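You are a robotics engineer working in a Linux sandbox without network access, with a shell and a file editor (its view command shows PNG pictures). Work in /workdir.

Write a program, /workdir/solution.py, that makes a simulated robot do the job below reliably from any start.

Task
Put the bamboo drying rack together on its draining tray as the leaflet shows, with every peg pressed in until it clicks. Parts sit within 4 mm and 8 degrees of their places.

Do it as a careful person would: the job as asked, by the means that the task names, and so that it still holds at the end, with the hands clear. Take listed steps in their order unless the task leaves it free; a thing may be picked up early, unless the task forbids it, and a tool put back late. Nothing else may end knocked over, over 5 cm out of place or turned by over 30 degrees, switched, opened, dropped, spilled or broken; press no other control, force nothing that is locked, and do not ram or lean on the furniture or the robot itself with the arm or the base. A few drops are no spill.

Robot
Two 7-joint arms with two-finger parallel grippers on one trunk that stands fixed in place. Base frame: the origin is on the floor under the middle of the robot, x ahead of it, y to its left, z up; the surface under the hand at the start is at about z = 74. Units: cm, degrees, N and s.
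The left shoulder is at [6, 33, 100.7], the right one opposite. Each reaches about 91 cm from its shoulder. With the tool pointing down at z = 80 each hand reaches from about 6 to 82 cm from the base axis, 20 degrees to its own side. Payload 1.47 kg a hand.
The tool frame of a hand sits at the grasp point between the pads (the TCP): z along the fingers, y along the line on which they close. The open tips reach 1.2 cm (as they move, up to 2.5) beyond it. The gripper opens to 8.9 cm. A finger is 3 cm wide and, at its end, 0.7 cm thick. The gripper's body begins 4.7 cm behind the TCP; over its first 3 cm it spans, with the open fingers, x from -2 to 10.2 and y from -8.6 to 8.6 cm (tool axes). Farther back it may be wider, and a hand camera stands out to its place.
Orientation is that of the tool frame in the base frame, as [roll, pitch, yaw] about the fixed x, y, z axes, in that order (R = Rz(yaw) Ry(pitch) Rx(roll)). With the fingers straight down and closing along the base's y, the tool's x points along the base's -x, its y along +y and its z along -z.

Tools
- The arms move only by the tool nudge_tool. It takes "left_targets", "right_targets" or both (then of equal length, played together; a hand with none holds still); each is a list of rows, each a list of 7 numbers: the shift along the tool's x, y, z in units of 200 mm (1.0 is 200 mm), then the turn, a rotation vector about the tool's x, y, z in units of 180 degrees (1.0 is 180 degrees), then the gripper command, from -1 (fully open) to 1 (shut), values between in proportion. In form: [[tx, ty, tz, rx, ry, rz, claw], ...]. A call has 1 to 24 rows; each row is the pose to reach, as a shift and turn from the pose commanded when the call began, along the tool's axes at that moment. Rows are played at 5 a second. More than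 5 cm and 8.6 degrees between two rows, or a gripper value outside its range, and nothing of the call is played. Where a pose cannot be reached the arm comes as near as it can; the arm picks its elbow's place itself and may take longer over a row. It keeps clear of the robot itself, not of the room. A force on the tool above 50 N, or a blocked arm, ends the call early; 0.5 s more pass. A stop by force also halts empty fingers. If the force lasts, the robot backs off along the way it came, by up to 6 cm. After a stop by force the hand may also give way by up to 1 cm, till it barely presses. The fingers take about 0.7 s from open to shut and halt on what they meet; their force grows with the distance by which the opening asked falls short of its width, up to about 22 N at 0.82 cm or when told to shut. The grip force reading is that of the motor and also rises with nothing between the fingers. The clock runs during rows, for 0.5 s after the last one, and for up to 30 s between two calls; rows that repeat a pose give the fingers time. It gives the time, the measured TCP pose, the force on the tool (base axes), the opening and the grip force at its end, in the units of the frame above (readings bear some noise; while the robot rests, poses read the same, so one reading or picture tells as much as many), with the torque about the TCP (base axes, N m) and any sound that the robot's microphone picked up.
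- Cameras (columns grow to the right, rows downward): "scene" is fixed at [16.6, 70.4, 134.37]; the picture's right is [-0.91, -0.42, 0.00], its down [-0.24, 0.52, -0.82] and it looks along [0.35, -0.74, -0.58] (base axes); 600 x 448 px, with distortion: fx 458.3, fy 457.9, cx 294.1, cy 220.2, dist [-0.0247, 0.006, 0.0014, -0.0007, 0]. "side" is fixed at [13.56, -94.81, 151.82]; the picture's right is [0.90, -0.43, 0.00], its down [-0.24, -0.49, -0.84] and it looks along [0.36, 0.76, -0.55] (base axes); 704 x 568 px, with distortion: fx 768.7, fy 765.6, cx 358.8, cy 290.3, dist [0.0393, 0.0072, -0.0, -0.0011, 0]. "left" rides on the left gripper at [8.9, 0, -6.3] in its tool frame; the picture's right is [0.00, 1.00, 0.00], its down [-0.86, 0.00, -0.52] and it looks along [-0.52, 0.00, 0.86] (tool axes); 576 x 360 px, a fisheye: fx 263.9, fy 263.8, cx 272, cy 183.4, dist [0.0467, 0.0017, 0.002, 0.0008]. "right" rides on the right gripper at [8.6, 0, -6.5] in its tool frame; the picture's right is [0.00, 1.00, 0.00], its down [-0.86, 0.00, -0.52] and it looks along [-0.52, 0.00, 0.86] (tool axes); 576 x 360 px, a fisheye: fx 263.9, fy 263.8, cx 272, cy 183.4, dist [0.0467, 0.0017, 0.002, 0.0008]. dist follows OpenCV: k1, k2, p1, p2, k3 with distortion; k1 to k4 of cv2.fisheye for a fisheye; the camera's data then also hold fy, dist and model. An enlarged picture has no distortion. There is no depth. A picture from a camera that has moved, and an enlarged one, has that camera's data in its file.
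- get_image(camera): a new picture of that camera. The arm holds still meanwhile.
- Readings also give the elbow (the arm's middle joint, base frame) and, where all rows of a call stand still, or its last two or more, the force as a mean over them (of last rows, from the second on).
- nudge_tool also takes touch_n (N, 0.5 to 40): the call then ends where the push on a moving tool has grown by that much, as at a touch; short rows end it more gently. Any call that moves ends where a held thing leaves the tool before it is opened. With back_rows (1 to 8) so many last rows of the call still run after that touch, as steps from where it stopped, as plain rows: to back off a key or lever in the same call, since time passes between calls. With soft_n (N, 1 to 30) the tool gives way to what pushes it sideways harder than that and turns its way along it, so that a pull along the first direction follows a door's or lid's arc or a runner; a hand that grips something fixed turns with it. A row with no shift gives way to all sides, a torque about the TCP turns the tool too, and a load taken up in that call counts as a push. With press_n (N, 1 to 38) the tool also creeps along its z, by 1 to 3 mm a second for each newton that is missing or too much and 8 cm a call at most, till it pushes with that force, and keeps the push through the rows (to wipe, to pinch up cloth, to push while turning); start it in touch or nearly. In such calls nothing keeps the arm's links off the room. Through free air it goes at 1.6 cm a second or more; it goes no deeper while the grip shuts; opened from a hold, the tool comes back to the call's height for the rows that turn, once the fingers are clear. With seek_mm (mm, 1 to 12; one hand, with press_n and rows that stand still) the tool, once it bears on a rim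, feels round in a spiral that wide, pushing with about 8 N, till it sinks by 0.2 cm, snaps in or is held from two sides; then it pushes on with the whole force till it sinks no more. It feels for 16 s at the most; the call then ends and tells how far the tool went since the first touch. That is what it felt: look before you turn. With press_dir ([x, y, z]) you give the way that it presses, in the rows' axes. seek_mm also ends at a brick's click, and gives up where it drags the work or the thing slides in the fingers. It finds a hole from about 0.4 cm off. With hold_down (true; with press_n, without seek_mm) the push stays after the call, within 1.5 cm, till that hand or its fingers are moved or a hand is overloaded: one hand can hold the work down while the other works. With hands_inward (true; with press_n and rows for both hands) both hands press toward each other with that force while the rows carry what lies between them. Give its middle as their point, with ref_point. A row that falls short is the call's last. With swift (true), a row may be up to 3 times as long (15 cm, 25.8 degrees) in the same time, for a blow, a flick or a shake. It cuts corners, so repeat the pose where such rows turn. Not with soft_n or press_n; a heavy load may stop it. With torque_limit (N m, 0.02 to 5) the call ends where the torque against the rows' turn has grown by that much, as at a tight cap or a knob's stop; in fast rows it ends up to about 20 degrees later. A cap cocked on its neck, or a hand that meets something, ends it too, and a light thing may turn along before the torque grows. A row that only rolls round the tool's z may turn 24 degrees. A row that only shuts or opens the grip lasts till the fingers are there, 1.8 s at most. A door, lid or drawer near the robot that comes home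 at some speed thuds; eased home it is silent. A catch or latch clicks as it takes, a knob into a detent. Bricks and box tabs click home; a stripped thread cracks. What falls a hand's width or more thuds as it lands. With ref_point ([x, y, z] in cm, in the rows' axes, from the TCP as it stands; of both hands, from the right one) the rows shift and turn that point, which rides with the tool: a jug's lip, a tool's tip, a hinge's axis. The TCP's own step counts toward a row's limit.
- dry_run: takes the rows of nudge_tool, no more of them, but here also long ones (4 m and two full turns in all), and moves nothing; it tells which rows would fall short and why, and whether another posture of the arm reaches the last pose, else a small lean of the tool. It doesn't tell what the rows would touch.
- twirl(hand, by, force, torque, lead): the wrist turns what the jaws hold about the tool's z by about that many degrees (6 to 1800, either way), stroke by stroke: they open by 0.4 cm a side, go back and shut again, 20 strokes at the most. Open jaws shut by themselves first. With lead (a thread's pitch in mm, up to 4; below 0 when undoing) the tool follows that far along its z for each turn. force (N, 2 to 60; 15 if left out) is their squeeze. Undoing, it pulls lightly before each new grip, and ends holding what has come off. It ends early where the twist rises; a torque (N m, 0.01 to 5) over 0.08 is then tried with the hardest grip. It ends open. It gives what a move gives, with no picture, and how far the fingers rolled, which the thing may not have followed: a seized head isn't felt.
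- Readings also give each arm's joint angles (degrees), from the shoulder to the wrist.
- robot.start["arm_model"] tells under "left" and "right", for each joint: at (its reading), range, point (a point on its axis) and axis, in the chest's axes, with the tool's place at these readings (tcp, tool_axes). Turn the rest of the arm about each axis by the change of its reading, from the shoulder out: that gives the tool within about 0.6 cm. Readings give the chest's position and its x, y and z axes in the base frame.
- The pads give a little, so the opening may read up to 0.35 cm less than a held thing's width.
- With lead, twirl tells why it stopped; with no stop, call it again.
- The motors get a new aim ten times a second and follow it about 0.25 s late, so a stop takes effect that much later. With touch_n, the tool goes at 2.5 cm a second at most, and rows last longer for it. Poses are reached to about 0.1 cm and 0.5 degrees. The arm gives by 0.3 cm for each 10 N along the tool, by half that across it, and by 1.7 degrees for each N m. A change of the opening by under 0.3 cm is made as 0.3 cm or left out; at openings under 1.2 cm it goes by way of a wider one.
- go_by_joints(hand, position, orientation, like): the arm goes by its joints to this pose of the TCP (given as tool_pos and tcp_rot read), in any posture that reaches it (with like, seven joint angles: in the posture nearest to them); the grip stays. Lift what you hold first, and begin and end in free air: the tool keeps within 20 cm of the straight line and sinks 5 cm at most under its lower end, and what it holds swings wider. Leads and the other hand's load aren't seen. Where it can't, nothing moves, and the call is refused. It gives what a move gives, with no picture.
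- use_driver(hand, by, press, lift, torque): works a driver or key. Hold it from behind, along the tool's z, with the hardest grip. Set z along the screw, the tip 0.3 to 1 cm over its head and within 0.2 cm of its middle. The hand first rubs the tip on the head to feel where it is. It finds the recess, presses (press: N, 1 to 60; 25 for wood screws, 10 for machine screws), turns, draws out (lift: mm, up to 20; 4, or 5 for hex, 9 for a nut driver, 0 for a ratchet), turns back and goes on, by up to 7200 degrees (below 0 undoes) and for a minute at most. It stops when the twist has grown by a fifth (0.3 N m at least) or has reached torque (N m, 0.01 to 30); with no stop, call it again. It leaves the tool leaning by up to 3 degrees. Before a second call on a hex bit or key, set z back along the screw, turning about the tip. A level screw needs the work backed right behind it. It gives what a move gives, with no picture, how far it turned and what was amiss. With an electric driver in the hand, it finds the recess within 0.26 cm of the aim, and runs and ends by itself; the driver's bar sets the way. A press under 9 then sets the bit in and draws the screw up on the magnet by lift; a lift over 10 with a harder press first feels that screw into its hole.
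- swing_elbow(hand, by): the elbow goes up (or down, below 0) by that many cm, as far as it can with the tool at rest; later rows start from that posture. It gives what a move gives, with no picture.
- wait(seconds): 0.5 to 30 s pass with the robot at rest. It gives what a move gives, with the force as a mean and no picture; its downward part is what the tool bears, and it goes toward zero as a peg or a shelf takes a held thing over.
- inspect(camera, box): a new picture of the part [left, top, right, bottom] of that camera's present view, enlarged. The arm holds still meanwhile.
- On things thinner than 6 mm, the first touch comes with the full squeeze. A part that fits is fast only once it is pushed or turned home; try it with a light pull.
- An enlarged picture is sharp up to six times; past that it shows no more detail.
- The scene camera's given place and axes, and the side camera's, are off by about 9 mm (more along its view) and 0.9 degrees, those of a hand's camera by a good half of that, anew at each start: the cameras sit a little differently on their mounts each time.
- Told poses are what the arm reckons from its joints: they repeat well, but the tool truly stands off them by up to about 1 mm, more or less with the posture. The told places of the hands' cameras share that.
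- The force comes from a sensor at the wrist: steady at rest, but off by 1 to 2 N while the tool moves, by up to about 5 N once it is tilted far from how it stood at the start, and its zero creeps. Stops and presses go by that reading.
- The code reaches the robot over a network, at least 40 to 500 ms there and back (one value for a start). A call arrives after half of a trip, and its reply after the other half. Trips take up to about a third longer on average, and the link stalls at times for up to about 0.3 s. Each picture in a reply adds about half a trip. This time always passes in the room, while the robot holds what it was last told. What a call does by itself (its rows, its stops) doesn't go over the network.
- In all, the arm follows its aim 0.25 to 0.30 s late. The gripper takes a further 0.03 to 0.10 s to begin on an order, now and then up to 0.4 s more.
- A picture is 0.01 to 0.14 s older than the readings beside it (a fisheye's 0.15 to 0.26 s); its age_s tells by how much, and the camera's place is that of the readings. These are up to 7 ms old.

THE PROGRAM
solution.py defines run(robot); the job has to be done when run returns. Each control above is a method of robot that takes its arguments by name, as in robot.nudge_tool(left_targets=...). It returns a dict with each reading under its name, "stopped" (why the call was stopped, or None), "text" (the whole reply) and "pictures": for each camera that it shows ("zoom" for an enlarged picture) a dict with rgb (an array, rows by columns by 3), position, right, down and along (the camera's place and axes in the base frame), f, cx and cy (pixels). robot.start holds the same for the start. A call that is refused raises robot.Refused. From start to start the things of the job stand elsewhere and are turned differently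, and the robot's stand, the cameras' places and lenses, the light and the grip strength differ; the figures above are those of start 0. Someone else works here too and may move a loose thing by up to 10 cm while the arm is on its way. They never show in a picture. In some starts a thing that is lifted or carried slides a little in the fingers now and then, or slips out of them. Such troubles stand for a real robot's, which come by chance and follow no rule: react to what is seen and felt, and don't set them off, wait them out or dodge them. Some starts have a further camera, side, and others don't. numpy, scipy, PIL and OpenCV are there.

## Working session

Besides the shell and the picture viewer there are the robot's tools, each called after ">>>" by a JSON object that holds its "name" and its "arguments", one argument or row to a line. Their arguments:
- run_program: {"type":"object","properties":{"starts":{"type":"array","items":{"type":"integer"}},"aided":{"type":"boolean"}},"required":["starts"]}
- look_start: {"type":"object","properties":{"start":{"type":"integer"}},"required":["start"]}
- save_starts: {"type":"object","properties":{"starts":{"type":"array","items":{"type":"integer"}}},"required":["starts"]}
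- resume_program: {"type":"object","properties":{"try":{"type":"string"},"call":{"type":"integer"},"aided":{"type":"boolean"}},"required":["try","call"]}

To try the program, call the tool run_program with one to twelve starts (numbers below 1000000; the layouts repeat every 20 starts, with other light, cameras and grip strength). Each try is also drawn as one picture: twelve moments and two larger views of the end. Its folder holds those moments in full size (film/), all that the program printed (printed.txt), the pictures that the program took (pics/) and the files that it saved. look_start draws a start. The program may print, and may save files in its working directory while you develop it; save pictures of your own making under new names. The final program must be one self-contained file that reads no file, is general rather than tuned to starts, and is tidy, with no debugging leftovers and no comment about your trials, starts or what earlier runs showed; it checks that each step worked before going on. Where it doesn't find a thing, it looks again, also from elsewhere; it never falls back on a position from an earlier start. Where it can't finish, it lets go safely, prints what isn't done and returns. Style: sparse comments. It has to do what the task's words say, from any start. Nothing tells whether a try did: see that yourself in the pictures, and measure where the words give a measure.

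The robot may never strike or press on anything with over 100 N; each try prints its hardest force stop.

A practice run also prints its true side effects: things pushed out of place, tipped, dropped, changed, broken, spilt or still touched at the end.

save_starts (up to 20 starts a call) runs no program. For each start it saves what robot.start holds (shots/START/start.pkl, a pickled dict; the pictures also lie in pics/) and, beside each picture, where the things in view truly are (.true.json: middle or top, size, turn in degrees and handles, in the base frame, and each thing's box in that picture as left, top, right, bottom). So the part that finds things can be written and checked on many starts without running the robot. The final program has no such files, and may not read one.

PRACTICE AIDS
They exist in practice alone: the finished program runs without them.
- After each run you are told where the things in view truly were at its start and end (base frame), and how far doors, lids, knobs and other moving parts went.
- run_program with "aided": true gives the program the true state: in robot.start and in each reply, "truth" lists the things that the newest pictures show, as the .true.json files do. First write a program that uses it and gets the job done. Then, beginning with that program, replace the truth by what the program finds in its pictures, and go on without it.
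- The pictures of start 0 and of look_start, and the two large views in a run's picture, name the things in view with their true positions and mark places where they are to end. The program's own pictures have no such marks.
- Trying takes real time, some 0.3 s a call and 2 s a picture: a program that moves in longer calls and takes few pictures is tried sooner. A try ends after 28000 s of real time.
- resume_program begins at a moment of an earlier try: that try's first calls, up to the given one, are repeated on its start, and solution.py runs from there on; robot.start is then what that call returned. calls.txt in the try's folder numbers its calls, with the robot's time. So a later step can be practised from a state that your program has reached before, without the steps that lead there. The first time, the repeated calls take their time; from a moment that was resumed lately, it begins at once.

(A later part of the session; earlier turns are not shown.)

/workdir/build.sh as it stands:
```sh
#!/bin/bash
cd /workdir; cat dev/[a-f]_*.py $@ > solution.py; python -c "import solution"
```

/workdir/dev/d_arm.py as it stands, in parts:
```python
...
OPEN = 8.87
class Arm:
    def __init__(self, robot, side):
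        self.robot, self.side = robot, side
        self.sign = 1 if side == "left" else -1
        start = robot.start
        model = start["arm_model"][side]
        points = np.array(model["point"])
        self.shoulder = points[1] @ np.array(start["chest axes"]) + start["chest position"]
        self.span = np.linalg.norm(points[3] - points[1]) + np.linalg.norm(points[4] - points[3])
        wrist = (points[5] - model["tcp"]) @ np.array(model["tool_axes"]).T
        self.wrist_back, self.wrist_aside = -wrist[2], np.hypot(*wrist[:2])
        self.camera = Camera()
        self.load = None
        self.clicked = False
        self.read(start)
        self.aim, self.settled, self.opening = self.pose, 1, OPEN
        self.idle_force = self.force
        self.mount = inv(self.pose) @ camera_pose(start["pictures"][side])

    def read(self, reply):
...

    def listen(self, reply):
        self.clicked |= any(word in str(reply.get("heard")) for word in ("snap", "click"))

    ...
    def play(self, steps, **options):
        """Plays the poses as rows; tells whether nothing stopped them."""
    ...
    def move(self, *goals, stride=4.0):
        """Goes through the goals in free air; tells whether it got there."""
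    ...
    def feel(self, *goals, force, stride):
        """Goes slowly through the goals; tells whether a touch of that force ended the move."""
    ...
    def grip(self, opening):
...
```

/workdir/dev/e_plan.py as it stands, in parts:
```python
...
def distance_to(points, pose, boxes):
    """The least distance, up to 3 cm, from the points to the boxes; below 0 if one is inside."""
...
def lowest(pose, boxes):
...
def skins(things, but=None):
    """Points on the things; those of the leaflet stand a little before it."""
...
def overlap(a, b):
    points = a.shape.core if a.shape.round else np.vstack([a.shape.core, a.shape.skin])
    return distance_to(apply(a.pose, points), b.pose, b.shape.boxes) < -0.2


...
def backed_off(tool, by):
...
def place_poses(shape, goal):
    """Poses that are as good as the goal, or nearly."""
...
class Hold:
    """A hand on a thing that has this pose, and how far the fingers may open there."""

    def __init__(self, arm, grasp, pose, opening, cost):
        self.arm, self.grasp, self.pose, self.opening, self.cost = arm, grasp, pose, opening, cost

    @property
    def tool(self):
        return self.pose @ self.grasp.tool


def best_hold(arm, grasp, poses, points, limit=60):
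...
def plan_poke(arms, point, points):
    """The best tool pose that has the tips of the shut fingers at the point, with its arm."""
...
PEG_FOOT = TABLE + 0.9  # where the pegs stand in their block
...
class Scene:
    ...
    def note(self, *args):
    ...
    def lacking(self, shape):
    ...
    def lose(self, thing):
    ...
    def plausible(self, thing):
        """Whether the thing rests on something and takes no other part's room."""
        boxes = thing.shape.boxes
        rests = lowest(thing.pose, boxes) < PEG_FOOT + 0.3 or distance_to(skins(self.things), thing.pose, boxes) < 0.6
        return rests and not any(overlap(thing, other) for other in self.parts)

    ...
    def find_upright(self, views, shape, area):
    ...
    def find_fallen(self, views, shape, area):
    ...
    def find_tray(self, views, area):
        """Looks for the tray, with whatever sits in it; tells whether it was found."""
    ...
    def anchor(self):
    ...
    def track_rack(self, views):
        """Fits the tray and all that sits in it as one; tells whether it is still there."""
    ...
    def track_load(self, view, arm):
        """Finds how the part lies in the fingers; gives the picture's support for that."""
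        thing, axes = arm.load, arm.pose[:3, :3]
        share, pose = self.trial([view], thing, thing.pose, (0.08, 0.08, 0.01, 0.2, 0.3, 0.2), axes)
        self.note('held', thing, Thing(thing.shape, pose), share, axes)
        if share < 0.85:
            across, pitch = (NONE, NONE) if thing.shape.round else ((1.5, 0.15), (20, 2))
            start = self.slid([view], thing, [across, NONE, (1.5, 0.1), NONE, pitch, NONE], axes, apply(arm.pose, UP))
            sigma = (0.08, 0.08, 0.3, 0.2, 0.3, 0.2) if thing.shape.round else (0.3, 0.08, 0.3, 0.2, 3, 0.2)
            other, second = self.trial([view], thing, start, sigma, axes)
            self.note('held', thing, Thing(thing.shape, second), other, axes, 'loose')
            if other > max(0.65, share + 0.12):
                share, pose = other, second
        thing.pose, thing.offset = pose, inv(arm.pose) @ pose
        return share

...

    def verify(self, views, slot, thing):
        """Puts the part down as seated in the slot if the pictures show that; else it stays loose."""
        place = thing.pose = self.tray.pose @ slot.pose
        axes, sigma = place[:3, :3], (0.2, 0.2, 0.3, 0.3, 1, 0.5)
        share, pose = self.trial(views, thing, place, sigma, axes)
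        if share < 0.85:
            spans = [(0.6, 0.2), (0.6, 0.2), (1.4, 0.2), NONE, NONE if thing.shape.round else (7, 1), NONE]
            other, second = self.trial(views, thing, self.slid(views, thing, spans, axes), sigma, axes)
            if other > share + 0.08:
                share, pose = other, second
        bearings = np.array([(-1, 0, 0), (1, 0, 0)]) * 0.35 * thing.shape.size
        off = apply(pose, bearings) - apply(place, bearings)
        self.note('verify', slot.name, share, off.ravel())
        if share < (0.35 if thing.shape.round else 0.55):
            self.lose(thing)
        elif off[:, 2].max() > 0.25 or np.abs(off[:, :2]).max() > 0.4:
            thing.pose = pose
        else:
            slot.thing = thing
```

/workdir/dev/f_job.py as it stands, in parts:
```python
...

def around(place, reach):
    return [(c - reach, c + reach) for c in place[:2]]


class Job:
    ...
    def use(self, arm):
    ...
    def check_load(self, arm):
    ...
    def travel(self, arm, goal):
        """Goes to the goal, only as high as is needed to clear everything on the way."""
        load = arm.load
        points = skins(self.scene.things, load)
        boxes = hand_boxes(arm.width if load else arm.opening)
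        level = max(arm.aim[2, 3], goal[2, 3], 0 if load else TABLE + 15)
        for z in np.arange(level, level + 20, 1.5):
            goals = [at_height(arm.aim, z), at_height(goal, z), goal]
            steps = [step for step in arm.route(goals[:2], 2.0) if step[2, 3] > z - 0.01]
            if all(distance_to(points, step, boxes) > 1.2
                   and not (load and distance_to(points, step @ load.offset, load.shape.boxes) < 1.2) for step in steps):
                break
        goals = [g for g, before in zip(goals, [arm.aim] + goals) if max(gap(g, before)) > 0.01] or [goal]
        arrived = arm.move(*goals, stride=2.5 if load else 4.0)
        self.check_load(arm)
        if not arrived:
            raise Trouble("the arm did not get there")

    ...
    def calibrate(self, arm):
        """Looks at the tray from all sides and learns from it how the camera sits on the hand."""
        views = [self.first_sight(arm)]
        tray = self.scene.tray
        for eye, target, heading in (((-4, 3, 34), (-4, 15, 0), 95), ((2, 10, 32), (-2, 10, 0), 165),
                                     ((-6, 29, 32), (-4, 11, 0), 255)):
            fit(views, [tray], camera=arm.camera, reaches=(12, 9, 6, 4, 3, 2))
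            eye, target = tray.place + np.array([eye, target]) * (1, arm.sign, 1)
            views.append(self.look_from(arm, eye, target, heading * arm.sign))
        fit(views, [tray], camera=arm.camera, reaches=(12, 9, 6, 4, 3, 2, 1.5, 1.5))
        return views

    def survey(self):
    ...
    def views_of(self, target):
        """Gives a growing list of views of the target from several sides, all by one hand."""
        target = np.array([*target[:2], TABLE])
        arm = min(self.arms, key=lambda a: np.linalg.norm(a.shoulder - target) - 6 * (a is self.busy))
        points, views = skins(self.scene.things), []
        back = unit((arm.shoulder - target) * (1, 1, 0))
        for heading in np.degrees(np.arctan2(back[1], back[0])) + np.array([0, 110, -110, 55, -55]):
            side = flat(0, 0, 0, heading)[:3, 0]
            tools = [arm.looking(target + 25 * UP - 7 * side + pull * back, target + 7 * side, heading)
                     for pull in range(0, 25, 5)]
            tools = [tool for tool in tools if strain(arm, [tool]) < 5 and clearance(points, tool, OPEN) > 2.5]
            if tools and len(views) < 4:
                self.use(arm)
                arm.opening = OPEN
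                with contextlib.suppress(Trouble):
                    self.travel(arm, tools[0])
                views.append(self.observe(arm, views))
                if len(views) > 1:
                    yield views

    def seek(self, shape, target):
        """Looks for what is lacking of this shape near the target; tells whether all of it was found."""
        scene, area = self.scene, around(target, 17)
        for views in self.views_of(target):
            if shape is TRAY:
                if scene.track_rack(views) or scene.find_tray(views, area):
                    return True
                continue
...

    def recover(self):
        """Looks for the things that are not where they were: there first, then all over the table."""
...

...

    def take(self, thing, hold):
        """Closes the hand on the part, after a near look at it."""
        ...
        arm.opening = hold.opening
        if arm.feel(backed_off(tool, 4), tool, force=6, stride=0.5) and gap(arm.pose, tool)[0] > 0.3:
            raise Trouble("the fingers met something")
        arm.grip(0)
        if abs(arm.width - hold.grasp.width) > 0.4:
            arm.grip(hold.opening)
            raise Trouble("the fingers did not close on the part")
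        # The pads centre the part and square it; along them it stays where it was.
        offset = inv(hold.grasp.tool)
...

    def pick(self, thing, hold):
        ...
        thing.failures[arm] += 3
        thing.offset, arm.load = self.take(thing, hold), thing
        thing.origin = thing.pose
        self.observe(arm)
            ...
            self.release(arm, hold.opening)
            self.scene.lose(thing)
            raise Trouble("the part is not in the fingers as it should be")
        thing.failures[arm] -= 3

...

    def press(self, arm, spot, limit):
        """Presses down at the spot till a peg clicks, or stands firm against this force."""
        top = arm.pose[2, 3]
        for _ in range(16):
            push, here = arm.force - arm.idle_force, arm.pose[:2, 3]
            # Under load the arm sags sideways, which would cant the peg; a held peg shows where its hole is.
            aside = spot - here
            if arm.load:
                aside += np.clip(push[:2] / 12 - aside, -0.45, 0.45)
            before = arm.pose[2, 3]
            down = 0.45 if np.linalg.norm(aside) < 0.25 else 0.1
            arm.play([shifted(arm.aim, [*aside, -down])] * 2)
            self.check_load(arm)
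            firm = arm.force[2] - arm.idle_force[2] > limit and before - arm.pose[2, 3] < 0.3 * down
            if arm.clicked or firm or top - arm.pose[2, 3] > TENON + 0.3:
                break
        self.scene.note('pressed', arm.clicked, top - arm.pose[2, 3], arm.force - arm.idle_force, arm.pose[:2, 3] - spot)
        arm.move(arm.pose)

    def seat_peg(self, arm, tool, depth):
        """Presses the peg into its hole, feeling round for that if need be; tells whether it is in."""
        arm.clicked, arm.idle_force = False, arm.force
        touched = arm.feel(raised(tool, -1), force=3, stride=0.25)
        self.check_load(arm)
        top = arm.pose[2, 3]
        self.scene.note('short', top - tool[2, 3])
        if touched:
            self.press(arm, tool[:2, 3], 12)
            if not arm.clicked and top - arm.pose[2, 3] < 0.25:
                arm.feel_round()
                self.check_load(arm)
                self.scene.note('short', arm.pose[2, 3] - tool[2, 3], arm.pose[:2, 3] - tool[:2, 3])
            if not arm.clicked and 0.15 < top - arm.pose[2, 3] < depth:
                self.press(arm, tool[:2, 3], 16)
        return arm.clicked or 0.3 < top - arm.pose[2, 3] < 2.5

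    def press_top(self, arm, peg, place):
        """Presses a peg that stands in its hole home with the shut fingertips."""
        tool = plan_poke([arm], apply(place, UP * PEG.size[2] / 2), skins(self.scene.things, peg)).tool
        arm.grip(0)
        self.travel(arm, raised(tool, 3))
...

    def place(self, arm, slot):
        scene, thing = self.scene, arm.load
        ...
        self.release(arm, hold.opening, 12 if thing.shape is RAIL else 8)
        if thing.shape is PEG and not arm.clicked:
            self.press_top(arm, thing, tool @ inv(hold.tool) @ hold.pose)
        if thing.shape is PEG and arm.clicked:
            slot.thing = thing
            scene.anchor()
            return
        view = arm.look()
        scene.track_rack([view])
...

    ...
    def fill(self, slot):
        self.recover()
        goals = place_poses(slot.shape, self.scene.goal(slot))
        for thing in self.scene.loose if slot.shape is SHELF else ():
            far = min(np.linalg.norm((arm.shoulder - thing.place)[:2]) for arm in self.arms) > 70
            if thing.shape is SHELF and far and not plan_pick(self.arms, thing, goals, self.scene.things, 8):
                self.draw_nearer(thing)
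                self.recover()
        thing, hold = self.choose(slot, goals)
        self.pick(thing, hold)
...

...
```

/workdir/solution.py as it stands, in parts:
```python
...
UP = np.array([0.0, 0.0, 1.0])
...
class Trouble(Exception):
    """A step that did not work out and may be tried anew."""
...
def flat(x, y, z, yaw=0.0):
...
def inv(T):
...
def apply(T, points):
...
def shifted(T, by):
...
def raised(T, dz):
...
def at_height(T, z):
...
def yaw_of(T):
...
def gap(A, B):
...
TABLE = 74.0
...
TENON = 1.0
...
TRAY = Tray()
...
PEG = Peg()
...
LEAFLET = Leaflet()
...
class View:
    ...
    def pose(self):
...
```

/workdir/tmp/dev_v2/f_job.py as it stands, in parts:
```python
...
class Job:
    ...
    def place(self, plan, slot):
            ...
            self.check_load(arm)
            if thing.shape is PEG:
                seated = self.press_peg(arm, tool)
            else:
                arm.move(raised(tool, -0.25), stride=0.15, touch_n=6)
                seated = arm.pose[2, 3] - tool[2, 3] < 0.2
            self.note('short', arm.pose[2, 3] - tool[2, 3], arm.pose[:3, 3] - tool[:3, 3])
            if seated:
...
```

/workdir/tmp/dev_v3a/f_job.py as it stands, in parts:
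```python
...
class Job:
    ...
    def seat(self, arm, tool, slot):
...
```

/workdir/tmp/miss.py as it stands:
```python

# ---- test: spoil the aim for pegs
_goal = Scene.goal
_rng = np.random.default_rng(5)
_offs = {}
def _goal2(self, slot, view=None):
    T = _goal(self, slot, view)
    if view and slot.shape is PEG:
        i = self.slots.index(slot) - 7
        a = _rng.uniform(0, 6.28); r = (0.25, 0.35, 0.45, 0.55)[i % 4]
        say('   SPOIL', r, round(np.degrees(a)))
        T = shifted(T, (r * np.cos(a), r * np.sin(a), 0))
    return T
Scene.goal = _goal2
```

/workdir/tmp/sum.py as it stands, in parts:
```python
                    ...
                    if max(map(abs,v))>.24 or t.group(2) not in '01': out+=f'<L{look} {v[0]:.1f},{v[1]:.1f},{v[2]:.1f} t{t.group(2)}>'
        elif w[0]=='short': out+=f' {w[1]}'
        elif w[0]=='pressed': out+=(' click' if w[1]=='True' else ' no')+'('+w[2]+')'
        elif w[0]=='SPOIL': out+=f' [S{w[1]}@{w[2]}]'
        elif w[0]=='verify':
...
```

```bash
cd /workdir; python - <<'E'
p='dev/f_job.py'; s=open(p).read()
def rep(a,b):
    global s
    assert s.count(a)==1,(s.count(a),a)
    s=s.replace(a,b)
a=s.index('    def press(self'); b=s.index('    def place(self')
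s=s[:a]+'''    def press(self, arm, spot, limit):
        """Presses down till a peg clicks or stands firm against this force; tells whether it bore the push."""
        top, bears = arm.pose[2, 3], True
        for _ in range(16):
            # Under load the arm sags sideways, which would cant the peg; a held peg shows where its hole is.
            aside = spot[:2, 3] - arm.pose[:2, 3]
            if arm.load:
                aside += np.clip(arm.push[:2] / 12 - aside, -0.3, 0.3)
            before, down = arm.pose[2, 3], 0.45 if np.linalg.norm(aside) < 0.25 else 0.15
            arm.play([shifted(arm.aim, [*aside, -down])] * 2)
            self.check_load(arm)
            sunk = top - arm.pose[2, 3]
            bears = sunk < 0.45 or arm.push[2] > 2.5
            firm = arm.push[2] > limit and before - arm.pose[2, 3] < 0.2 * down
            if arm.clicked or firm or not bears or sunk > TENON + 0.3:
                break
        self.scene.note('pressed', arm.clicked, top - arm.pose[2, 3], arm.push, arm.pose[:2, 3] - spot[:2, 3])
        arm.move(arm.pose)
        return bears

    def seat_peg(self, arm, tool, depth):
        """Touches down here and there till the peg finds its hole, and presses it in; tells whether it is in."""
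        arm.clicked, arm.idle_force = False, arm.force
        axes, rim = flat(0, 0, 0, yaw_of(tool))[:3, :2], None
        for hop in HOPS:  # dragged over the wood, the peg would pivot between the pads
            spot = shifted(tool, axes @ hop)
            if rim:
                clear = max(rim, tool[2, 3] + depth) + 0.45
                arm.move(at_height(arm.aim, clear), at_height(spot, clear), stride=0.5)
            touched = arm.feel(raised(spot, -0.5), force=3.5, stride=0.25)
            self.check_load(arm)
            level = arm.pose[2, 3]
            self.scene.note('short', level - tool[2, 3], hop, (arm.pose[:3, 3] - tool[:3, 3]) @ axes)
            if touched and (rim is None or 0.06 < rim - level < 0.6) and self.press(arm, spot, 11):
                for _ in range(2):
                    if not arm.clicked and level - arm.pose[2, 3] > 0.14:
                        self.press(arm, tool, 15)
                self.scene.note('ended', (arm.pose[:3, 3] - tool[:3, 3]) @ axes, arm.push @ axes, yaw_of(tool))
                if arm.clicked or level - arm.pose[2, 3] > 0.2:
                    return True
            rim = max(rim or level, level)
        return False

    def press_top(self, arm, peg, slot):
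        """Presses a peg that stands in its hole home with the shut fingertips."""
        top = apply(peg.pose, UP * PEG.size[2] / 2)
        hold = plan_poke([arm] if arm else self.arms, top, skins(self.scene.things, peg))
        arm, upright = hold.arm, shifted(hold.tool, self.scene.goal(slot)[:3, 3] - top)
        self.use(arm)
        arm.grip(0)
        self.travel(arm, raised(hold.tool, 3))
        arm.clicked, arm.idle_force = False, arm.force
        if arm.feel(raised(hold.tool, -1), force=3.5, stride=0.25):
            self.press(arm, upright, 30)
        arm.move(raised(arm.aim, 2.5))
        arm.opening = OPEN
        arm.move(backed_off(arm.aim, 3), stride=1)
        if not arm.clicked:
            self.scene.lose(peg)
            raise Trouble("the peg did not click")

'''+s[b:]
rep('''        if thing.shape is PEG and not arm.clicked:
            self.press_top(arm, thing, tool @ inv(hold.tool) @ hold.pose)
        if thing.shape is PEG and arm.clicked:
            slot.thing = thing
            scene.anchor()
            return
''','''        if thing.shape is PEG:
            if not arm.clicked:
                thing.pose = raised(goal, 0.4)
                self.press_top(arm, thing, slot)
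            return scene.seat(slot, thing)
''')
rep('''def around(place''','''# Where to feel for a hole, in the tool's axes; along the pads a peg's place is less certain than across them.
HOPS = sorted((np.array([i + j % 2 / 2, 0.87 * j]) * 0.22 for i in range(-5, 6) for j in range(-3, 4)),
              key=lambda hop: np.hypot(hop[0] / 1.6, hop[1]))[:41]


def around(place''')
rep('''        self.recover()
        goals = place_poses(slot.shape, self.scene.goal(slot))
''','''        self.recover()
        goal = self.scene.goal(slot)
        goals = place_poses(slot.shape, goal)
        for thing in self.scene.loose if slot.shape is PEG else ():
            if thing.shape is PEG and gap(thing.pose, goal)[0] < 1.2 and thing.pose[2, 2] > 0.96:
                self.press_top(None, thing, slot)
                return self.scene.seat(slot, thing)
''')
rep('''        level = max(arm.aim[2, 3], goal[2, 3], 0 if load else TABLE + 15)
''','''        level = max(goal[2, 3], arm.aim[2, 3] if load else TABLE + 15)
''')
rep('goals = [at_height(arm.aim, z), at_height','goals = [at_height(arm.aim, max(z, arm.aim[2, 3])), at_height')
rep('''        """Gives a growing list of views of the target from several sides, all by one hand."""''','''        """Views of the target from several sides, all by one hand."""''')
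rep('''                if len(views) > 1:
                    yield views
''','''        return views
''')
a=s.index('        scene, area = self.scene, around(target, 17)'); b=s.index('    def recover(')
s=s[:a]+'''        scene, area, views = self.scene, around(target, 17), self.views_of(target)
        if len(views) < 2:
            return False
        if shape is TRAY:
            return scene.track_rack(views) or scene.find_tray(views, area)
        scene.find_upright(views, shape, area)
        if scene.lacking(shape) and shape.bamboo:
            scene.find_fallen(views, shape, area)
        return not scene.lacking(shape)

'''+s[b:]
rep('''        if arm.feel(backed_off(tool, 4), tool, force=6, stride=0.5) and gap(arm.pose, tool)[0] > 0.3:
            raise Trouble("the fingers met something")
        arm.grip(0)
        if abs(arm.width - hold.grasp.width) > 0.4:
            arm.grip(hold.opening)
            raise Trouble("the fingers did not close on the part")
''','''        # Beside a lying peg the fingertips feel their way down to what it lies on.
        deeper = 0.8 * (thing.shape is PEG and hold.grasp.face == 1 and thing.offset is None)
        if arm.feel(backed_off(tool, 4), raised(tool, -deeper), force=6, stride=0.5):
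            if gap(arm.pose, tool)[0] > max(0.3, deeper + 0.1):
                self.miss(thing, "the fingers met something")
            if deeper:
                thing.pose = raised(thing.pose, arm.pose[2, 3] - tool[2, 3] + 0.3)
                arm.aim = raised(arm.aim, 0.15)
        arm.grip(0)
        if abs(arm.width - hold.grasp.width) > 0.4:
            arm.grip(hold.opening)
            self.miss(thing, "the fingers did not close on the part")
''')
rep('''    def take(self, thing, hold):''','''    def miss(self, thing, why):
        if thing.offset is None:
            self.scene.lose(thing)
        raise Trouble(why)

    def take(self, thing, hold):''')
rep('''            self.scene.lose(thing)
            raise Trouble("the part is not in the fingers as it should be")''','''            self.miss(thing, "the part is not in the fingers as it should be")''')
rep('''            self.scene.lose(peg)
            raise Trouble("the peg did not click")''','''            self.miss(peg, "the peg did not click")''')
rep('''        thing.offset, arm.load = self.take(thing, hold), thing
''','''        thing.offset, arm.load = self.take(thing, hold), thing
''')
open(p,'w').write(s)

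p='dev/d_arm.py'; s=open(p).read()
rep('''    def listen(self''','''    @property
    def push(self):
        return self.force - self.idle_force

    def listen(self''')
rep('''        self.aim, self.settled, self.opening = self.pose, 1, OPEN''','''        self.aim, self.settled, self.opening = self.pose, 1, OPEN''')
open(p,'w').write(s)
p='dev/f_job.py'; s=open(p).read()
rep('''                arm.aim = raised(arm.aim, 0.15)
''','''                arm.move(raised(arm.aim, 0.15))
''')
open(p,'w').write(s)

p='dev/e_plan.py'; s=open(p).read()
rep('''    points = a.shape.core if a.shape.round else np.vstack([a.shape.core, a.shape.skin])
    return distance_to(apply(a.pose, points), b.pose, b.shape.boxes) < -0.2''','''    points, least = (a.shape.core, 0.3) if a.shape.round else (np.vstack([a.shape.core, a.shape.skin]), -0.2)
    return distance_to(apply(a.pose, points), b.pose, b.shape.boxes) < least''')
rep('''        boxes = thing.shape.boxes
        rests = lowest(thing.pose, boxes) < PEG_FOOT + 0.3 or distance_to(skins(self.things), thing.pose, boxes) < 0.6
''','''        boxes, points = thing.shape.boxes, skins(self.things, self.obstacles[LEAFLET])
        rests = lowest(thing.pose, boxes) < PEG_FOOT + 0.3 or distance_to(points, thing.pose, boxes) < 0.8
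''')
rep('''        if share < 0.85:
            across, pitch''','''        if share < 0.85 and thing.shape is not PEG:  # the hand's camera sees a peg too nearly end on
            across, pitch''')
rep('''        else:
            slot.thing = thing
''','''        else:
            self.seat(slot, thing)
''')
rep('''    def verify(self''','''    def seat(self, slot, thing):
        slot.thing = thing
        self.anchor()

    def verify(self''')
open(p,'w').write(s)
s=open('tmp/sum.py').read()
s=s.replace("""        elif w[0]=='SPOIL'""","""        elif w[0]=='ended': out+=' E'+l.split('ended')[1].strip().replace(', ',',').replace('] [','|').replace('0.','.')
        elif w[0]=='SPOIL'""")
s=s.replace("out+=f' {w[1]}'","out+=' '+w[1].replace('0.','.')")
open('tmp/sum.py','w').write(s)
E
./build.sh dev/z_debug.py tmp/miss.py; python -c "
import solution as s; print(s.np.round(s.HOPS,2).tolist())"
```

```text
[[0.0, 0.0], [-0.22, 0.0], [0.22, 0.0], [-0.11, -0.19], [-0.11, 0.19], [0.11, -0.19], [0.11, 0.19], [-0.44, 0.0], [0.44, 0.0], [-0.33, -0.19], [-0.33, 0.19], [0.33, -0.19], [0.33, 0.19], [0.0, -0.38], [0.0, 0.38], [-0.55, -0.19], [-0.55, 0.19], [0.55, -0.19], [0.55, 0.19], [-0.22, -0.38], [-0.22, 0.38], [0.22, -0.38], [0.22, 0.38], [-0.66, 0.0], [0.66, 0.0], [-0.44, -0.38], [-0.44, 0.38], [0.44, -0.38], [0.44, 0.38], [-0.77, -0.19], [-0.77, 0.19], [0.77, -0.19], [0.77, 0.19], [-0.88, 0.0], [0.88, 0.0], [-0.66, -0.38], [-0.66, 0.38], [0.66, -0.38], [0.66, 0.38], [-0.11, -0.57], [-0.11, 0.57]]
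```

```bash
cd /workdir; sed -i 's/(0.25, 0.35, 0.45, 0.55)\[i % 4\]/(0, 0.3, 0, 0, 0.5, 0, 0, 0.4)[i]/' tmp/miss.py; sed -i 's/print(f.real {time.time()-t0:.0f}s., .; ..join(_EVENTS)\[:600\])/print(f"real {time.time()-t0:.0f}s", len(_EVENTS), "troubles")/' dev/z_debug.py; tail -1 dev/z_debug.py; ./build.sh dev/z_debug.py tmp/miss.py
```

```text
(no output)
```

>>> {"name": "run_program", "arguments": {
  "starts": [100,104,118,102,115],
  "aided": true
}}

```text
start 100: the program ran to its end; ended at 785 s after 386 calls; force stops 0; side effects: none; picture: runs/015_start100/film.png
truly, at the start (base frame, cm): notched rail middle [38.6, -1.6, 75.6], turned -85.0 degrees; notched rail middle [45.3, 3.5, 75.6], turned -81.0 degrees; drilled slat middle [40.7, 29.5, 75.0], turned -1.0 degrees; drilled slat middle [46.4, 28.0, 75.0], turned -3.0 degrees; drilled slat middle [52.5, 25.6, 75.0], turned 4.0 degrees; drilled slat middle [57.8, 26.6, 75.0], turned 2.0 degrees; cup shelf middle [69.3, 24.1, 74.8], turned -84.0 degrees; chopstick cup middle [76.6, -10.1, 79.0], turned -35.0 degrees; bamboo peg middle [49.9, -25.7, 79.1], turned -81.0 degrees; bamboo peg middle [50.6, -30.2, 79.1], turned -81.0 degrees; bamboo peg middle [54.3, -25.0, 79.1], turned -81.0 degrees; bamboo peg middle [55.0, -29.5, 79.1], turned -81.0 degrees; bamboo peg middle [58.6, -24.3, 79.1], turned -81.0 degrees; bamboo peg middle [59.3, -28.7, 79.1], turned -81.0 degrees; bamboo peg middle [62.9, -23.6, 79.1], turned -81.0 degrees; bamboo peg middle [63.7, -28.0, 79.1], turned -81.0 degrees
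truly, at the end (base frame, cm): notched rail middle [54.2, 1.4, 76.0], turned -90.0 degrees; notched rail middle [66.2, 1.4, 76.0], turned -90.0 degrees; drilled slat middle [60.3, 7.6, 77.2], turned 90.0 degrees; drilled slat middle [60.3, 3.2, 77.2], turned 90.0 degrees; drilled slat middle [60.3, 12.0, 77.2], turned 90.0 degrees; drilled slat middle [60.3, -1.3, 77.2], turned 90.0 degrees; cup shelf middle [60.2, -7.4, 77.0], turned -90.0 degrees; chopstick cup middle [60.3, -7.3, 79.4], turned -71.0 degrees; bamboo peg middle [63.3, 12.0, 81.5], turned -26.0 degrees; bamboo peg middle [57.2, -1.3, 81.5], turned -73.0 degrees; bamboo peg middle [63.3, -1.3, 81.6], turned -49.0 degrees; bamboo peg middle [57.2, 3.2, 81.5], turned -48.0 degrees; bamboo peg middle [57.3, 12.0, 81.5], turned 58.0 degrees; bamboo peg middle [63.3, 7.6, 81.5], turned -3.0 degrees; bamboo peg middle [57.3, 7.6, 81.5], turned -49.0 degrees; bamboo peg middle [63.3, 3.2, 81.5], turned -49.0 degrees
The rack is assembled.
real 1021s 1 troubles

start 104: the program ran to its end; ended at 671 s after 360 calls; force stops 0; side effects: none; picture: runs/015_start104/film.png
truly, at the start (base frame, cm): notched rail middle [50.9, 6.2, 75.6], turned -84.0 degrees; notched rail middle [56.3, 8.4, 75.6], turned -86.0 degrees; drilled slat middle [50.3, 33.7, 75.0], turned 7.0 degrees; drilled slat middle [56.9, 35.3, 75.0], turned -10.0 degrees; drilled slat middle [62.9, 32.3, 75.0], turned -2.0 degrees; drilled slat middle [70.5, 31.3, 75.0], turned 6.0 degrees; cup shelf middle [78.7, 32.0, 74.8], turned 166.0 degrees; chopstick cup middle [81.3, -14.4, 79.0], turned -127.0 degrees; bamboo peg middle [57.2, -15.5, 79.1], turned -90.0 degrees; bamboo peg middle [57.2, -20.0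, 79.1], turned -90.0 degrees; bamboo peg middle [61.6, -15.5, 79.1], turned -90.0 degrees; bamboo peg middle [61.6, -20.0, 79.1], turned -90.0 degrees; bamboo peg middle [66.0, -15.5, 79.1], turned -90.0 degrees; bamboo peg middle [66.0, -20.0, 79.1], turned -90.0 degrees; bamboo peg middle [70.4, -15.5, 79.1], turned -90.0 degrees; bamboo peg middle [70.4, -20.0, 79.1], turned -90.0 degrees
truly, at the end (base frame, cm): notched rail middle [76.2, 6.3, 76.0], turned -90.0 degrees; notched rail middle [64.2, 6.3, 76.0], turned -90.0 degrees; drilled slat middle [70.3, 8.0, 77.2], turned 90.0 degrees; drilled slat middle [70.3, 16.8, 77.2], turned -90.0 degrees; drilled slat middle [70.2, 3.7, 77.2], turned -90.0 degrees; drilled slat middle [70.2, 12.5, 77.2], turned 90.0 degrees; cup shelf middle [70.3, -2.5, 77.0], turned 90.0 degrees; chopstick cup middle [70.3, -2.4, 79.4], turned -110.0 degrees; bamboo peg middle [73.3, 16.9, 81.6], turned -71.0 degrees; bamboo peg middle [73.3, 8.0, 81.6], turned -23.0 degrees; bamboo peg middle [67.3, 16.9, 81.5], turned -96.0 degrees; bamboo peg middle [67.2, 12.5, 81.5], turned -12.0 degrees; bamboo peg middle [73.2, 12.5, 81.5], turned -36.0 degrees; bamboo peg middle [67.2, 3.7, 81.5], turned -12.0 degrees; bamboo peg middle [67.3, 8.0, 81.5], turned -33.0 degrees; bamboo peg middle [73.2, 3.7, 81.5], turned -24.0 degrees
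The rack is assembled.
real 919s 1 troubles

start 118: the program ran to its end; ended at 651 s after 354 calls; force stops 0; side effects: none; picture: runs/015_start118/film.png
truly, at the start (base frame, cm): notched rail middle [49.4, -13.3, 75.6], turned -92.0 degrees; notched rail middle [55.1, -9.9, 75.6], turned -82.0 degrees; drilled slat middle [48.1, 21.4, 75.0], turned -4.0 degrees; drilled slat middle [54.0, 19.7, 75.0], turned 2.0 degrees; drilled slat middle [61.2, 17.7, 75.0], turned -8.0 degrees; drilled slat middle [68.2, 17.8, 75.0], turned 169.0 degrees; cup shelf middle [77.7, 17.2, 74.8], turned 12.0 degrees; chopstick cup middle [76.9, -32.3, 79.0], turned 138.0 degrees; bamboo peg middle [51.9, -30.2, 79.1], turned -90.0 degrees; bamboo peg middle [51.8, -34.7, 79.1], turned -90.0 degrees; bamboo peg middle [56.3, -30.2, 79.1], turned -90.0 degrees; bamboo peg middle [56.2, -34.7, 79.1], turned -90.0 degrees; bamboo peg middle [60.7, -30.2, 79.1], turned -90.0 degrees; bamboo peg middle [60.6, -34.7, 79.1], turned -90.0 degrees; bamboo peg middle [65.1, -30.3, 79.1], turned -90.0 degrees; bamboo peg middle [65.0, -34.8, 79.1], turned -90.0 degrees
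truly, at the end (base frame, cm): notched rail middle [76.2, -8.7, 76.0], turned -90.0 degrees; notched rail middle [64.2, -8.7, 76.0], turned -90.0 degrees; drilled slat middle [70.1, -2.5, 77.2], turned 90.0 degrees; drilled slat middle [70.3, 1.9, 77.2], turned 90.0 degrees; drilled slat middle [70.2, -6.9, 77.2], turned 90.0 degrees; drilled slat middle [70.3, -11.2, 77.2], turned -90.0 degrees; cup shelf middle [70.3, -17.5, 77.0], turned 90.0 degrees; chopstick cup middle [70.4, -17.5, 79.4], turned 96.0 degrees; bamboo peg middle [73.1, -2.5, 81.5], turned -48.0 degrees; bamboo peg middle [73.3, -11.2, 81.6], turned -14.0 degrees; bamboo peg middle [67.1, -2.5, 81.5], turned -48.0 degrees; bamboo peg middle [73.3, -6.9, 81.5], turned -72.0 degrees; bamboo peg middle [67.2, -6.9, 81.5], turned -72.0 degrees; bamboo peg middle [67.2, -11.3, 81.5], turned -72.0 degrees; bamboo peg middle [73.3, 1.9, 81.5], turned -24.0 degrees; bamboo peg middle [67.3, 1.9, 81.5], turned -12.0 degrees
The rack is assembled.
real 899s 0 troubles

start 102: the program ran to its end; ended at 593 s after 328 calls; force stops 0; side effects: none; picture: runs/015_start102/film.png
truly, at the start (base frame, cm): notched rail middle [39.2, 6.4, 75.6], turned -81.0 degrees; notched rail middle [45.2, 4.0, 75.6], turned -90.0 degrees; drilled slat middle [39.7, 32.3, 75.0], turned 165.0 degrees; drilled slat middle [47.3, 35.1, 75.0], turned -6.0 degrees; drilled slat middle [52.7, 30.5, 75.0], turned 172.0 degrees; drilled slat middle [57.4, 32.1, 75.0], turned 0.0 degrees; cup shelf middle [69.6, 32.3, 74.8], turned 127.0 degrees; chopstick cup middle [64.8, -19.1, 79.0], turned -107.0 degrees; bamboo peg middle [40.0, -18.2, 79.1], turned -76.0 degrees; bamboo peg middle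 [41.1, -22.6, 79.1], turned -76.0 degrees; bamboo peg middle [44.3, -17.2, 79.1], turned -76.0 degrees; bamboo peg middle [45.4, -21.6, 79.1], turned -76.0 degrees; bamboo peg middle [48.6, -16.1, 79.1], turned -76.0 degrees; bamboo peg middle [49.6, -20.5, 79.1], turned -76.0 degrees; bamboo peg middle [52.8, -15.1, 79.1], turned -76.0 degrees; bamboo peg middle [53.9, -19.5, 79.1], turned -76.0 degrees
truly, at the end (base frame, cm): notched rail middle [54.2, 6.5, 76.0], turned -90.0 degrees; notched rail middle [66.2, 6.5, 76.0], turned -90.0 degrees; drilled slat middle [60.2, 17.1, 77.2], turned 90.0 degrees; drilled slat middle [60.1, 12.7, 77.2], turned -90.0 degrees; drilled slat middle [60.3, 8.3, 77.2], turned 90.0 degrees; drilled slat middle [60.1, 3.9, 77.2], turned 90.0 degrees; cup shelf middle [60.2, -2.3, 77.0], turned 90.0 degrees; chopstick cup middle [60.3, -2.4, 79.4], turned -89.0 degrees; bamboo peg middle [63.1, 3.9, 81.5], turned -57.0 degrees; bamboo peg middle [57.1, 3.9, 81.5], turned -59.0 degrees; bamboo peg middle [57.1, 12.7, 81.5], turned 48.0 degrees; bamboo peg middle [57.3, 8.3, 81.5], turned 73.0 degrees; bamboo peg middle [63.3, 8.3, 81.5], turned 3.0 degrees; bamboo peg middle [63.1, 12.7, 81.5], turned -72.0 degrees; bamboo peg middle [63.2, 17.1, 81.5], turned -12.0 degrees; bamboo peg middle [57.2, 17.1, 81.5], turned 25.0 degrees
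The rack is assembled.
real 862s 0 troubles

start 115: the program ran to its end; ended at 895 s after 411 calls; force stops 0; side effects: none; picture: runs/015_start115/film.png
truly, at the start (base frame, cm): notched rail middle [50.8, -25.2, 75.6], turned -10.0 degrees; notched rail middle [39.0, 5.2, 75.6], turned -94.0 degrees; drilled slat middle [34.2, 33.0, 75.0], turned 1.0 degrees; drilled slat middle [37.9, 30.1, 75.0], turned 1.0 degrees; drilled slat middle [46.5, 36.2, 75.0], turned -174.0 degrees; drilled slat middle [51.0, 31.8, 75.0], turned 1.0 degrees; cup shelf middle [58.2, 32.6, 74.8], turned -180.0 degrees; chopstick cup middle [59.2, -14.3, 79.0], turned 48.0 degrees; bamboo peg middle [34.3, -12.7, 79.1], turned -96.0 degrees; bamboo peg middle [33.8, -17.2, 79.1], turned -96.0 degrees; bamboo peg middle [38.7, -13.2, 79.1], turned -96.0 degrees; bamboo peg middle [38.2, -17.7, 79.1], turned -96.0 degrees; bamboo peg middle [43.1, -13.7, 79.1], turned -96.0 degrees; bamboo peg middle [42.6, -18.2, 79.1], turned -96.0 degrees; bamboo peg middle [47.4, -14.2, 79.1], turned -96.0 degrees; bamboo peg middle [46.9, -18.7, 79.1], turned -96.0 degrees
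truly, at the end (base frame, cm): notched rail middle [49.3, 6.4, 76.0], turned -90.0 degrees; notched rail middle [61.3, 6.4, 76.0], turned -90.0 degrees; drilled slat middle [55.4, 3.8, 77.2], turned 90.0 degrees; drilled slat middle [55.4, 8.2, 77.2], turned 90.0 degrees; drilled slat middle [55.4, 17.0, 77.2], turned 90.0 degrees; drilled slat middle [55.4, 12.6, 77.2], turned 90.0 degrees; cup shelf middle [55.4, -2.4, 77.0], turned -90.0 degrees; chopstick cup middle [55.5, -2.4, 79.4], turned 66.0 degrees; bamboo peg middle [58.4, 3.8, 81.5], turned -96.0 degrees; bamboo peg middle [58.4, 12.7, 81.6], turned 4.0 degrees; bamboo peg middle [58.4, 8.2, 81.5], turned -92.0 degrees; bamboo peg middle [52.3, 8.2, 81.5], turned -78.0 degrees; bamboo peg middle [52.4, 3.8, 81.5], turned -89.0 degrees; bamboo peg middle [52.4, 12.6, 81.5], turned 5.0 degrees; bamboo peg middle [52.3, 16.9, 81.6], turned -49.0 degrees; bamboo peg middle [58.4, 17.0, 81.5], turned -6.0 degrees
The rack is assembled.
real 1156s 3 troubles
```

```bash
cd /workdir; cp -r dev tmp/dev_v3b; python tmp/sum.py 015_start{100,104,118,102,115} | sed 's/ \[S0@[0-9]*\]//; s/pegsla/p/; s/ h[.0-9]* h[.0-9]* / /' | cut -c1-210
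```

```text
##### 015_start100
#20 frai R h.83~.76 h.77~.66 -.01 v0.95/z0.00/xy0.03
#35 nrai R h.78~.83 h.81~.83 .47 -.0 v0.9/z-0.08/xy0.06
#50 sla1 L .04 v0.91/z0.06/xy0.02
#65 sla2 L .02 v0.95/z0.08/xy0.05
#78 sla3 L .0 v0.89/z0.07/xy0.09
#91 sla4 L .0 v0.91/z-0.01/xy0.00
#104 cupshe L -.01 v0.87/z0.02/xy0.04
#117 fp1 R .87 click(0.77) E[-.1,.01|.48,.65] 6.45
#135 np1 R [S0.3@291] 1.02 no(0.04) E[-.05,-.03|-.6,.11] 9.58 1.0 .99 1.02 1.01 .99 1.01 1.0 .85 click(0.8) E[.39,.04|-.99,.81] 9.58
#172 fp2 R 1.01 no(0.02) E[.03,-.05|-.51,-.25] 18.24 1.03 .81 no(0.29) click(0.44) E[.13,.0|-.29,.41] 18.24
#200 np2 R h.68 lose:peg@L46 !!#206 part slipped out
#207 np2 SEEK:peg found:peg[45.21 -15.57 74.64 -106.79 -34.48 -106.79] 0.98 R .87 click(0.83) E[.05,-.02|-.0,-.81] -29.72
#233 fp3 R [S0.5@19] 1.01 no(0.02) E[-.04,.06|-.08,-.27] -29.52 1.03 1.02 1.01 1.01 1.02 1.02 1.0 1.0 1.0 1.01 .99 1.01 1.03 1.02 1.02 1.02 1.01 1.01 .83 click(0.78) E[-.26,-.41|.12,.19] -29.52
#291 np3 R .83 click(0.78) E[-.06,-.04|-.14,-.77] -29.65
#308 fp4 R .88 click(0.82) E[-.05,-.02|-.0,.81] -29.85
#325 np4 Rface1 h.93<L64 0.0,0.1,0.1 t91> HANDOVER h.86<L65 -0.1,-0.1,0.1 t46> L h.74<L67 -0.0,0.0,-0.0 t46> h.20 [S0.4@16] 1.05 no(0.02) E[.02,.03|.18,.14] -101.77 1.06 1.05 1.06 1.04 .98 click(0.88) E[.04,-.4
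#371 cup R h.75~.73 h.92 .06 v0.97/z0.02/xy0.07
##### 015_start104
#22 frai L h.81~.81 h.89 -.04 v0.91/z-0.12/xy0.07
#35 nrai L h.81~.81 h.83~.84 -.04 v0.85/z0.11/xy0.13
#48 sla1 L h.30<L17 -1.0,-6.2,0.0 t0>~.20 h.21<L18 -6.4,0.1,0.0 t0>~.45(-1.24,0.44,-0.88) .4 .23 .19 v0.22/z0.38/xy0.09 lose:slat@L19 !!#66 part does not sit right
#67 sla1 SEEK:slat found:slat[63.25 16.67 77.82 -29.17 -0.64 176.87] 0.84 L h.61<L25 0.0,0.1,-0.2 t18>~.89(-0.1,0.24,-0.37) h.86 .36 -.01 v0.93/z0.18/xy0.05
#91 sla2 L .02 v0.97/z0.16/xy0.05
#104 sla3 L -.04 v0.88/z0.03/xy0.04
#117 sla4 L .04 v0.85/z0.12/xy0.02
#130 cupshe L .01 v0.88/z0.11/xy0.04
#143 fp1 L .83 click(0.77) E[-.04,-.03|1.22,-.02] -54.1
#160 np1 L [S0.3@291] .98 no(0.02) E[-.04,.1|-.06,.22] -78.31 1.0 .99 .81 no(0.37) click(0.42) E[-.12,-.21|.29,-.06] -78.31
#190 fp2 L .81 click(0.76) E[-.08,-.01|.28,-.77] -6.02
#207 np2 R .86 click(0.79) E[.01,-.05|1.91,-1.32] 41.98
#226 fp3 R [S0.5@19] .99 no(0.03) E[-.05,.0|.48,-.17] 3.21 1.0 .99 .98 .99 1.01 .98 .99 .99 .81 click(0.77) E[-.42,-.11|-.89,2.25] 3.21
#265 np3 R .98 no(0.02) E[-.06,.03|-.84,-.31] 5.96 .96 .98 1.0 .96 .99 .79 click(0.75) E[.03,.23|-.76,.38] 5.96
#298 fp4 R .88 no(0.02) E[-.01,.07|.03,.45] 3.16 .89 .68 click(0.72) E[.16,.0|-.42,.47] 3.16
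#323 np4 R [S0.4@16] .97 no(0.03) E[.01,.07|-.4,.11] 3.03 .79 click(0.74) E[-.16,.0|.14,.84] 3.03
#346 cup R .02 v1.0/z0.05/xy0.13
##### 015_start118
#20 frai R h.80<L9 -0.1,0.3,0.0 t0>~.73 h.78~.77 -.06 v0.92/z-0.15/xy0.02
#35 nrai R h.72~.46 h.63~.46 -.02 v0.87/z0.02/xy0.05
#48 sla1 L .78 .01 v0.9/z-0.03/xy0.06
#64 sla2 L -.01 v0.91/z-0.05/xy0.04
#77 sla3 L -.03 v0.96/z-0.01/xy0.04
#90 sla4 L -.01 v0.98/z-0.00/xy0.02
#103 cupshe L -.07 v0.92/z0.04/xy0.05
#116 fp1 R .83 click(0.76) E[-.04,.03|-.1,-.17] 3.31
#135 np1 R [S0.3@291] 1.0 no(0.03) E[-.01,.01|-.25,.19] 18.16 .99 1.0 .99 .98 .98 1.0 .99 .99 .99 .98 1.0 .99 1.0 .99 1.0 .98 .99 1.0 .99 .98 1.0 .78 click(0.73) E[.17,.39|-.16,-.16] 18.16
#200 fp2 R .84 click(0.76) E[-.06,.01|.32,-.17] -5.77
#217 np2 R .81 click(0.77) E[-.12,-.05|.48,.79] -17.84
#234 fp3 R [S0.5@19] 1.01 no(0.04) E[.05,-.04|-.09,-.11] -6.19 .99 1.01 .76 click(0.72) E[-.21,-.22|-.18,-.22] -6.19
#261 np3 R .81 click(0.78) E[.02,-.02|-.13,.15] -41.74
#278 fp4 R 1.0 no(0.03) E[.01,.01|.06,.19] 18.31 1.02 1.01 1.02 1.01 1.0 .81 no(0.34) click(0.45) E[.01,.22|-.51,.38] 18.31
#314 np4 R [S0.4@16] .97 no(0.02) E[.01,-.02|.14,-.01] -41.52 .98 .99 .84 click(0.8) E[-.1,-.3|.34,-.23] -41.52
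#340 cup R h.78~.81 h.81~.78 -.02 v1.0/z-0.04/xy0.11
##### 015_start102
#20 frai L h.84~.84 h.76~.77 .02 v0.93/z-0.00/xy0.06
#33 nrai L h.87 h.83~.84 .48 -.03 v0.97/z-0.05/xy0.06
#48 sla1 L h.95<L17 0.0,0.3,-0.0 t0> h.91 .02 v0.99/z0.08/xy0.12
#61 sla2 L h.99<L21 0.1,0.3,-0.0 t0> h.90 .02 v0.98/z0.06/xy0.05
#74 sla3 L h.96<L25 0.1,0.3,-0.0 t0> h.93 .02 v0.98/z0.13/xy0.06
#87 sla4 L h.97 h.97<L30 0.2,0.3,-0.1 t0> .38 .01 v0.99/z0.07/xy0.05
#102 cupshe L h.97<L33 0.2,0.3,-0.0 t0> h.80<L34 0.2,0.3,-0.1 t0>~.80 .01 v0.98/z0.06/xy0.06
#115 fp1 R .67 click(0.7) E[-.11,.06|.09,-.35] 41.63
#134 np1 R [S0.3@291] .97 no(0.03) E[-.0,-.05|-.12,.16] 53.43 .97 .98 .96 .97 1.0 .99 .97 .98 1.0 .98 .97 .82 click(0.78) E[.28,.17|-.32,-.24] 53.43
#178 fp2 R .82 click(0.78) E[-.05,-.04|.39,-1.14] 5.48
#195 np2 R .8 click(0.77) E[-.12,.05|1.1,-.8] 89.77
#212 fp3 R [S0.5@19] .95 no(0.03) E[.06,.02|.15,-.13] 41.42 .94 .96 .96 .8 click(0.77) E[-.21,.23|.22,-.2] 41.42
#241 np3 R .99 no(0.01) E[.01,.01|-.25,.26] 101.97 .99 .99 .97 .98 .79 click(0.74) E[.13,-.11|-.15,.24] 101.97
#270 fp4 R .82 click(0.76) E[.04,-.07|.0,.32] -18.39
#287 np4 R [S0.4@16] .95 no(0.02) E[-.01,-.03|.05,-.09] -29.57 .96 .96 .82 click(0.81) E[-.11,-.34|-.17,-.1] -29.57
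#313 cup R h.79~.80 h.74~.71 .03 v1.0/z-0.02/xy0.16
##### 015_start115
#20 frai L h.81~.81 h.76~.80 .0 v0.93/z0.05/xy0.10
#33 nrai R h.78~.85 h.82~.82 .68 -.05 v0.93/z0.13/xy0.07
#49 sla1 L .0 v0.89/z0.12/xy0.13
#66 sla2 L .02 v0.93/z-0.03/xy0.05
#79 sla3 L .78 .01 v0.89/z0.05/xy0.04
#94 sla4 L .85 .02 v0.98/z0.01/xy0.05
#109 cupshe L h.95 h.84~.86 .02 v0.98/z0.03/xy0.04
#122 fp1 R !!#130 tray is not where it was SET
#136 fp1 SEEK:tray R .74 click(0.8) E[-.02,.11|.1,.02] 78.49
#164 np1 L [S0.3@291] .78 click(0.77) E[-.01,-.06|.27,-.16] -77.7
#182 fp2 R !!#190 tray is not where it was SET
#196 fp2 SEEK:tray R !!#215 tray is not where it was SET
#221 fp2 SEEK:tray R .92 no(0.03) E[.09,.08|.18,.14] 78.61 .89 .89 .89 .9 .72 click(0.77) E[.18,-.1|-.96,2.76] 78.61
#263 np2 R .75 click(0.81) E[.08,.01|-.34,.13] 54.45
#280 fp3 R [S0.5@19] .9 no(0.02) E[.04,.02|-.06,.19] -17.67 .88 .88 .89 .89 .89 .85 .88 .84 no(0.02) E[.41,.08|-.19,-.38] -17.67 .86 .86 .86 .84 no(0.03) E[.24,.14|-.03,-.22] -17.67 .84 no(0.01) E[-.01,-.37|-.0
#339 np3 R .73 click(0.72) E[-.02,-.04|.06,-.19] -17.89
#355 fp4 R .74 click(0.77) E[-.04,-.03|-.22,-.01] -29.95
#372 np4 R [S0.4@16] .95 no(0.02) E[-.01,.03|-.04,-.14] -29.81 .91 .93 .78 click(0.79) E[-.19,-.31|-.43,-.25] -29.81
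#397 cup R h.48~.67(0.05,-0.15,-0.16) h.59~.63 .13 v0.94/z-0.00/xy0.10
```

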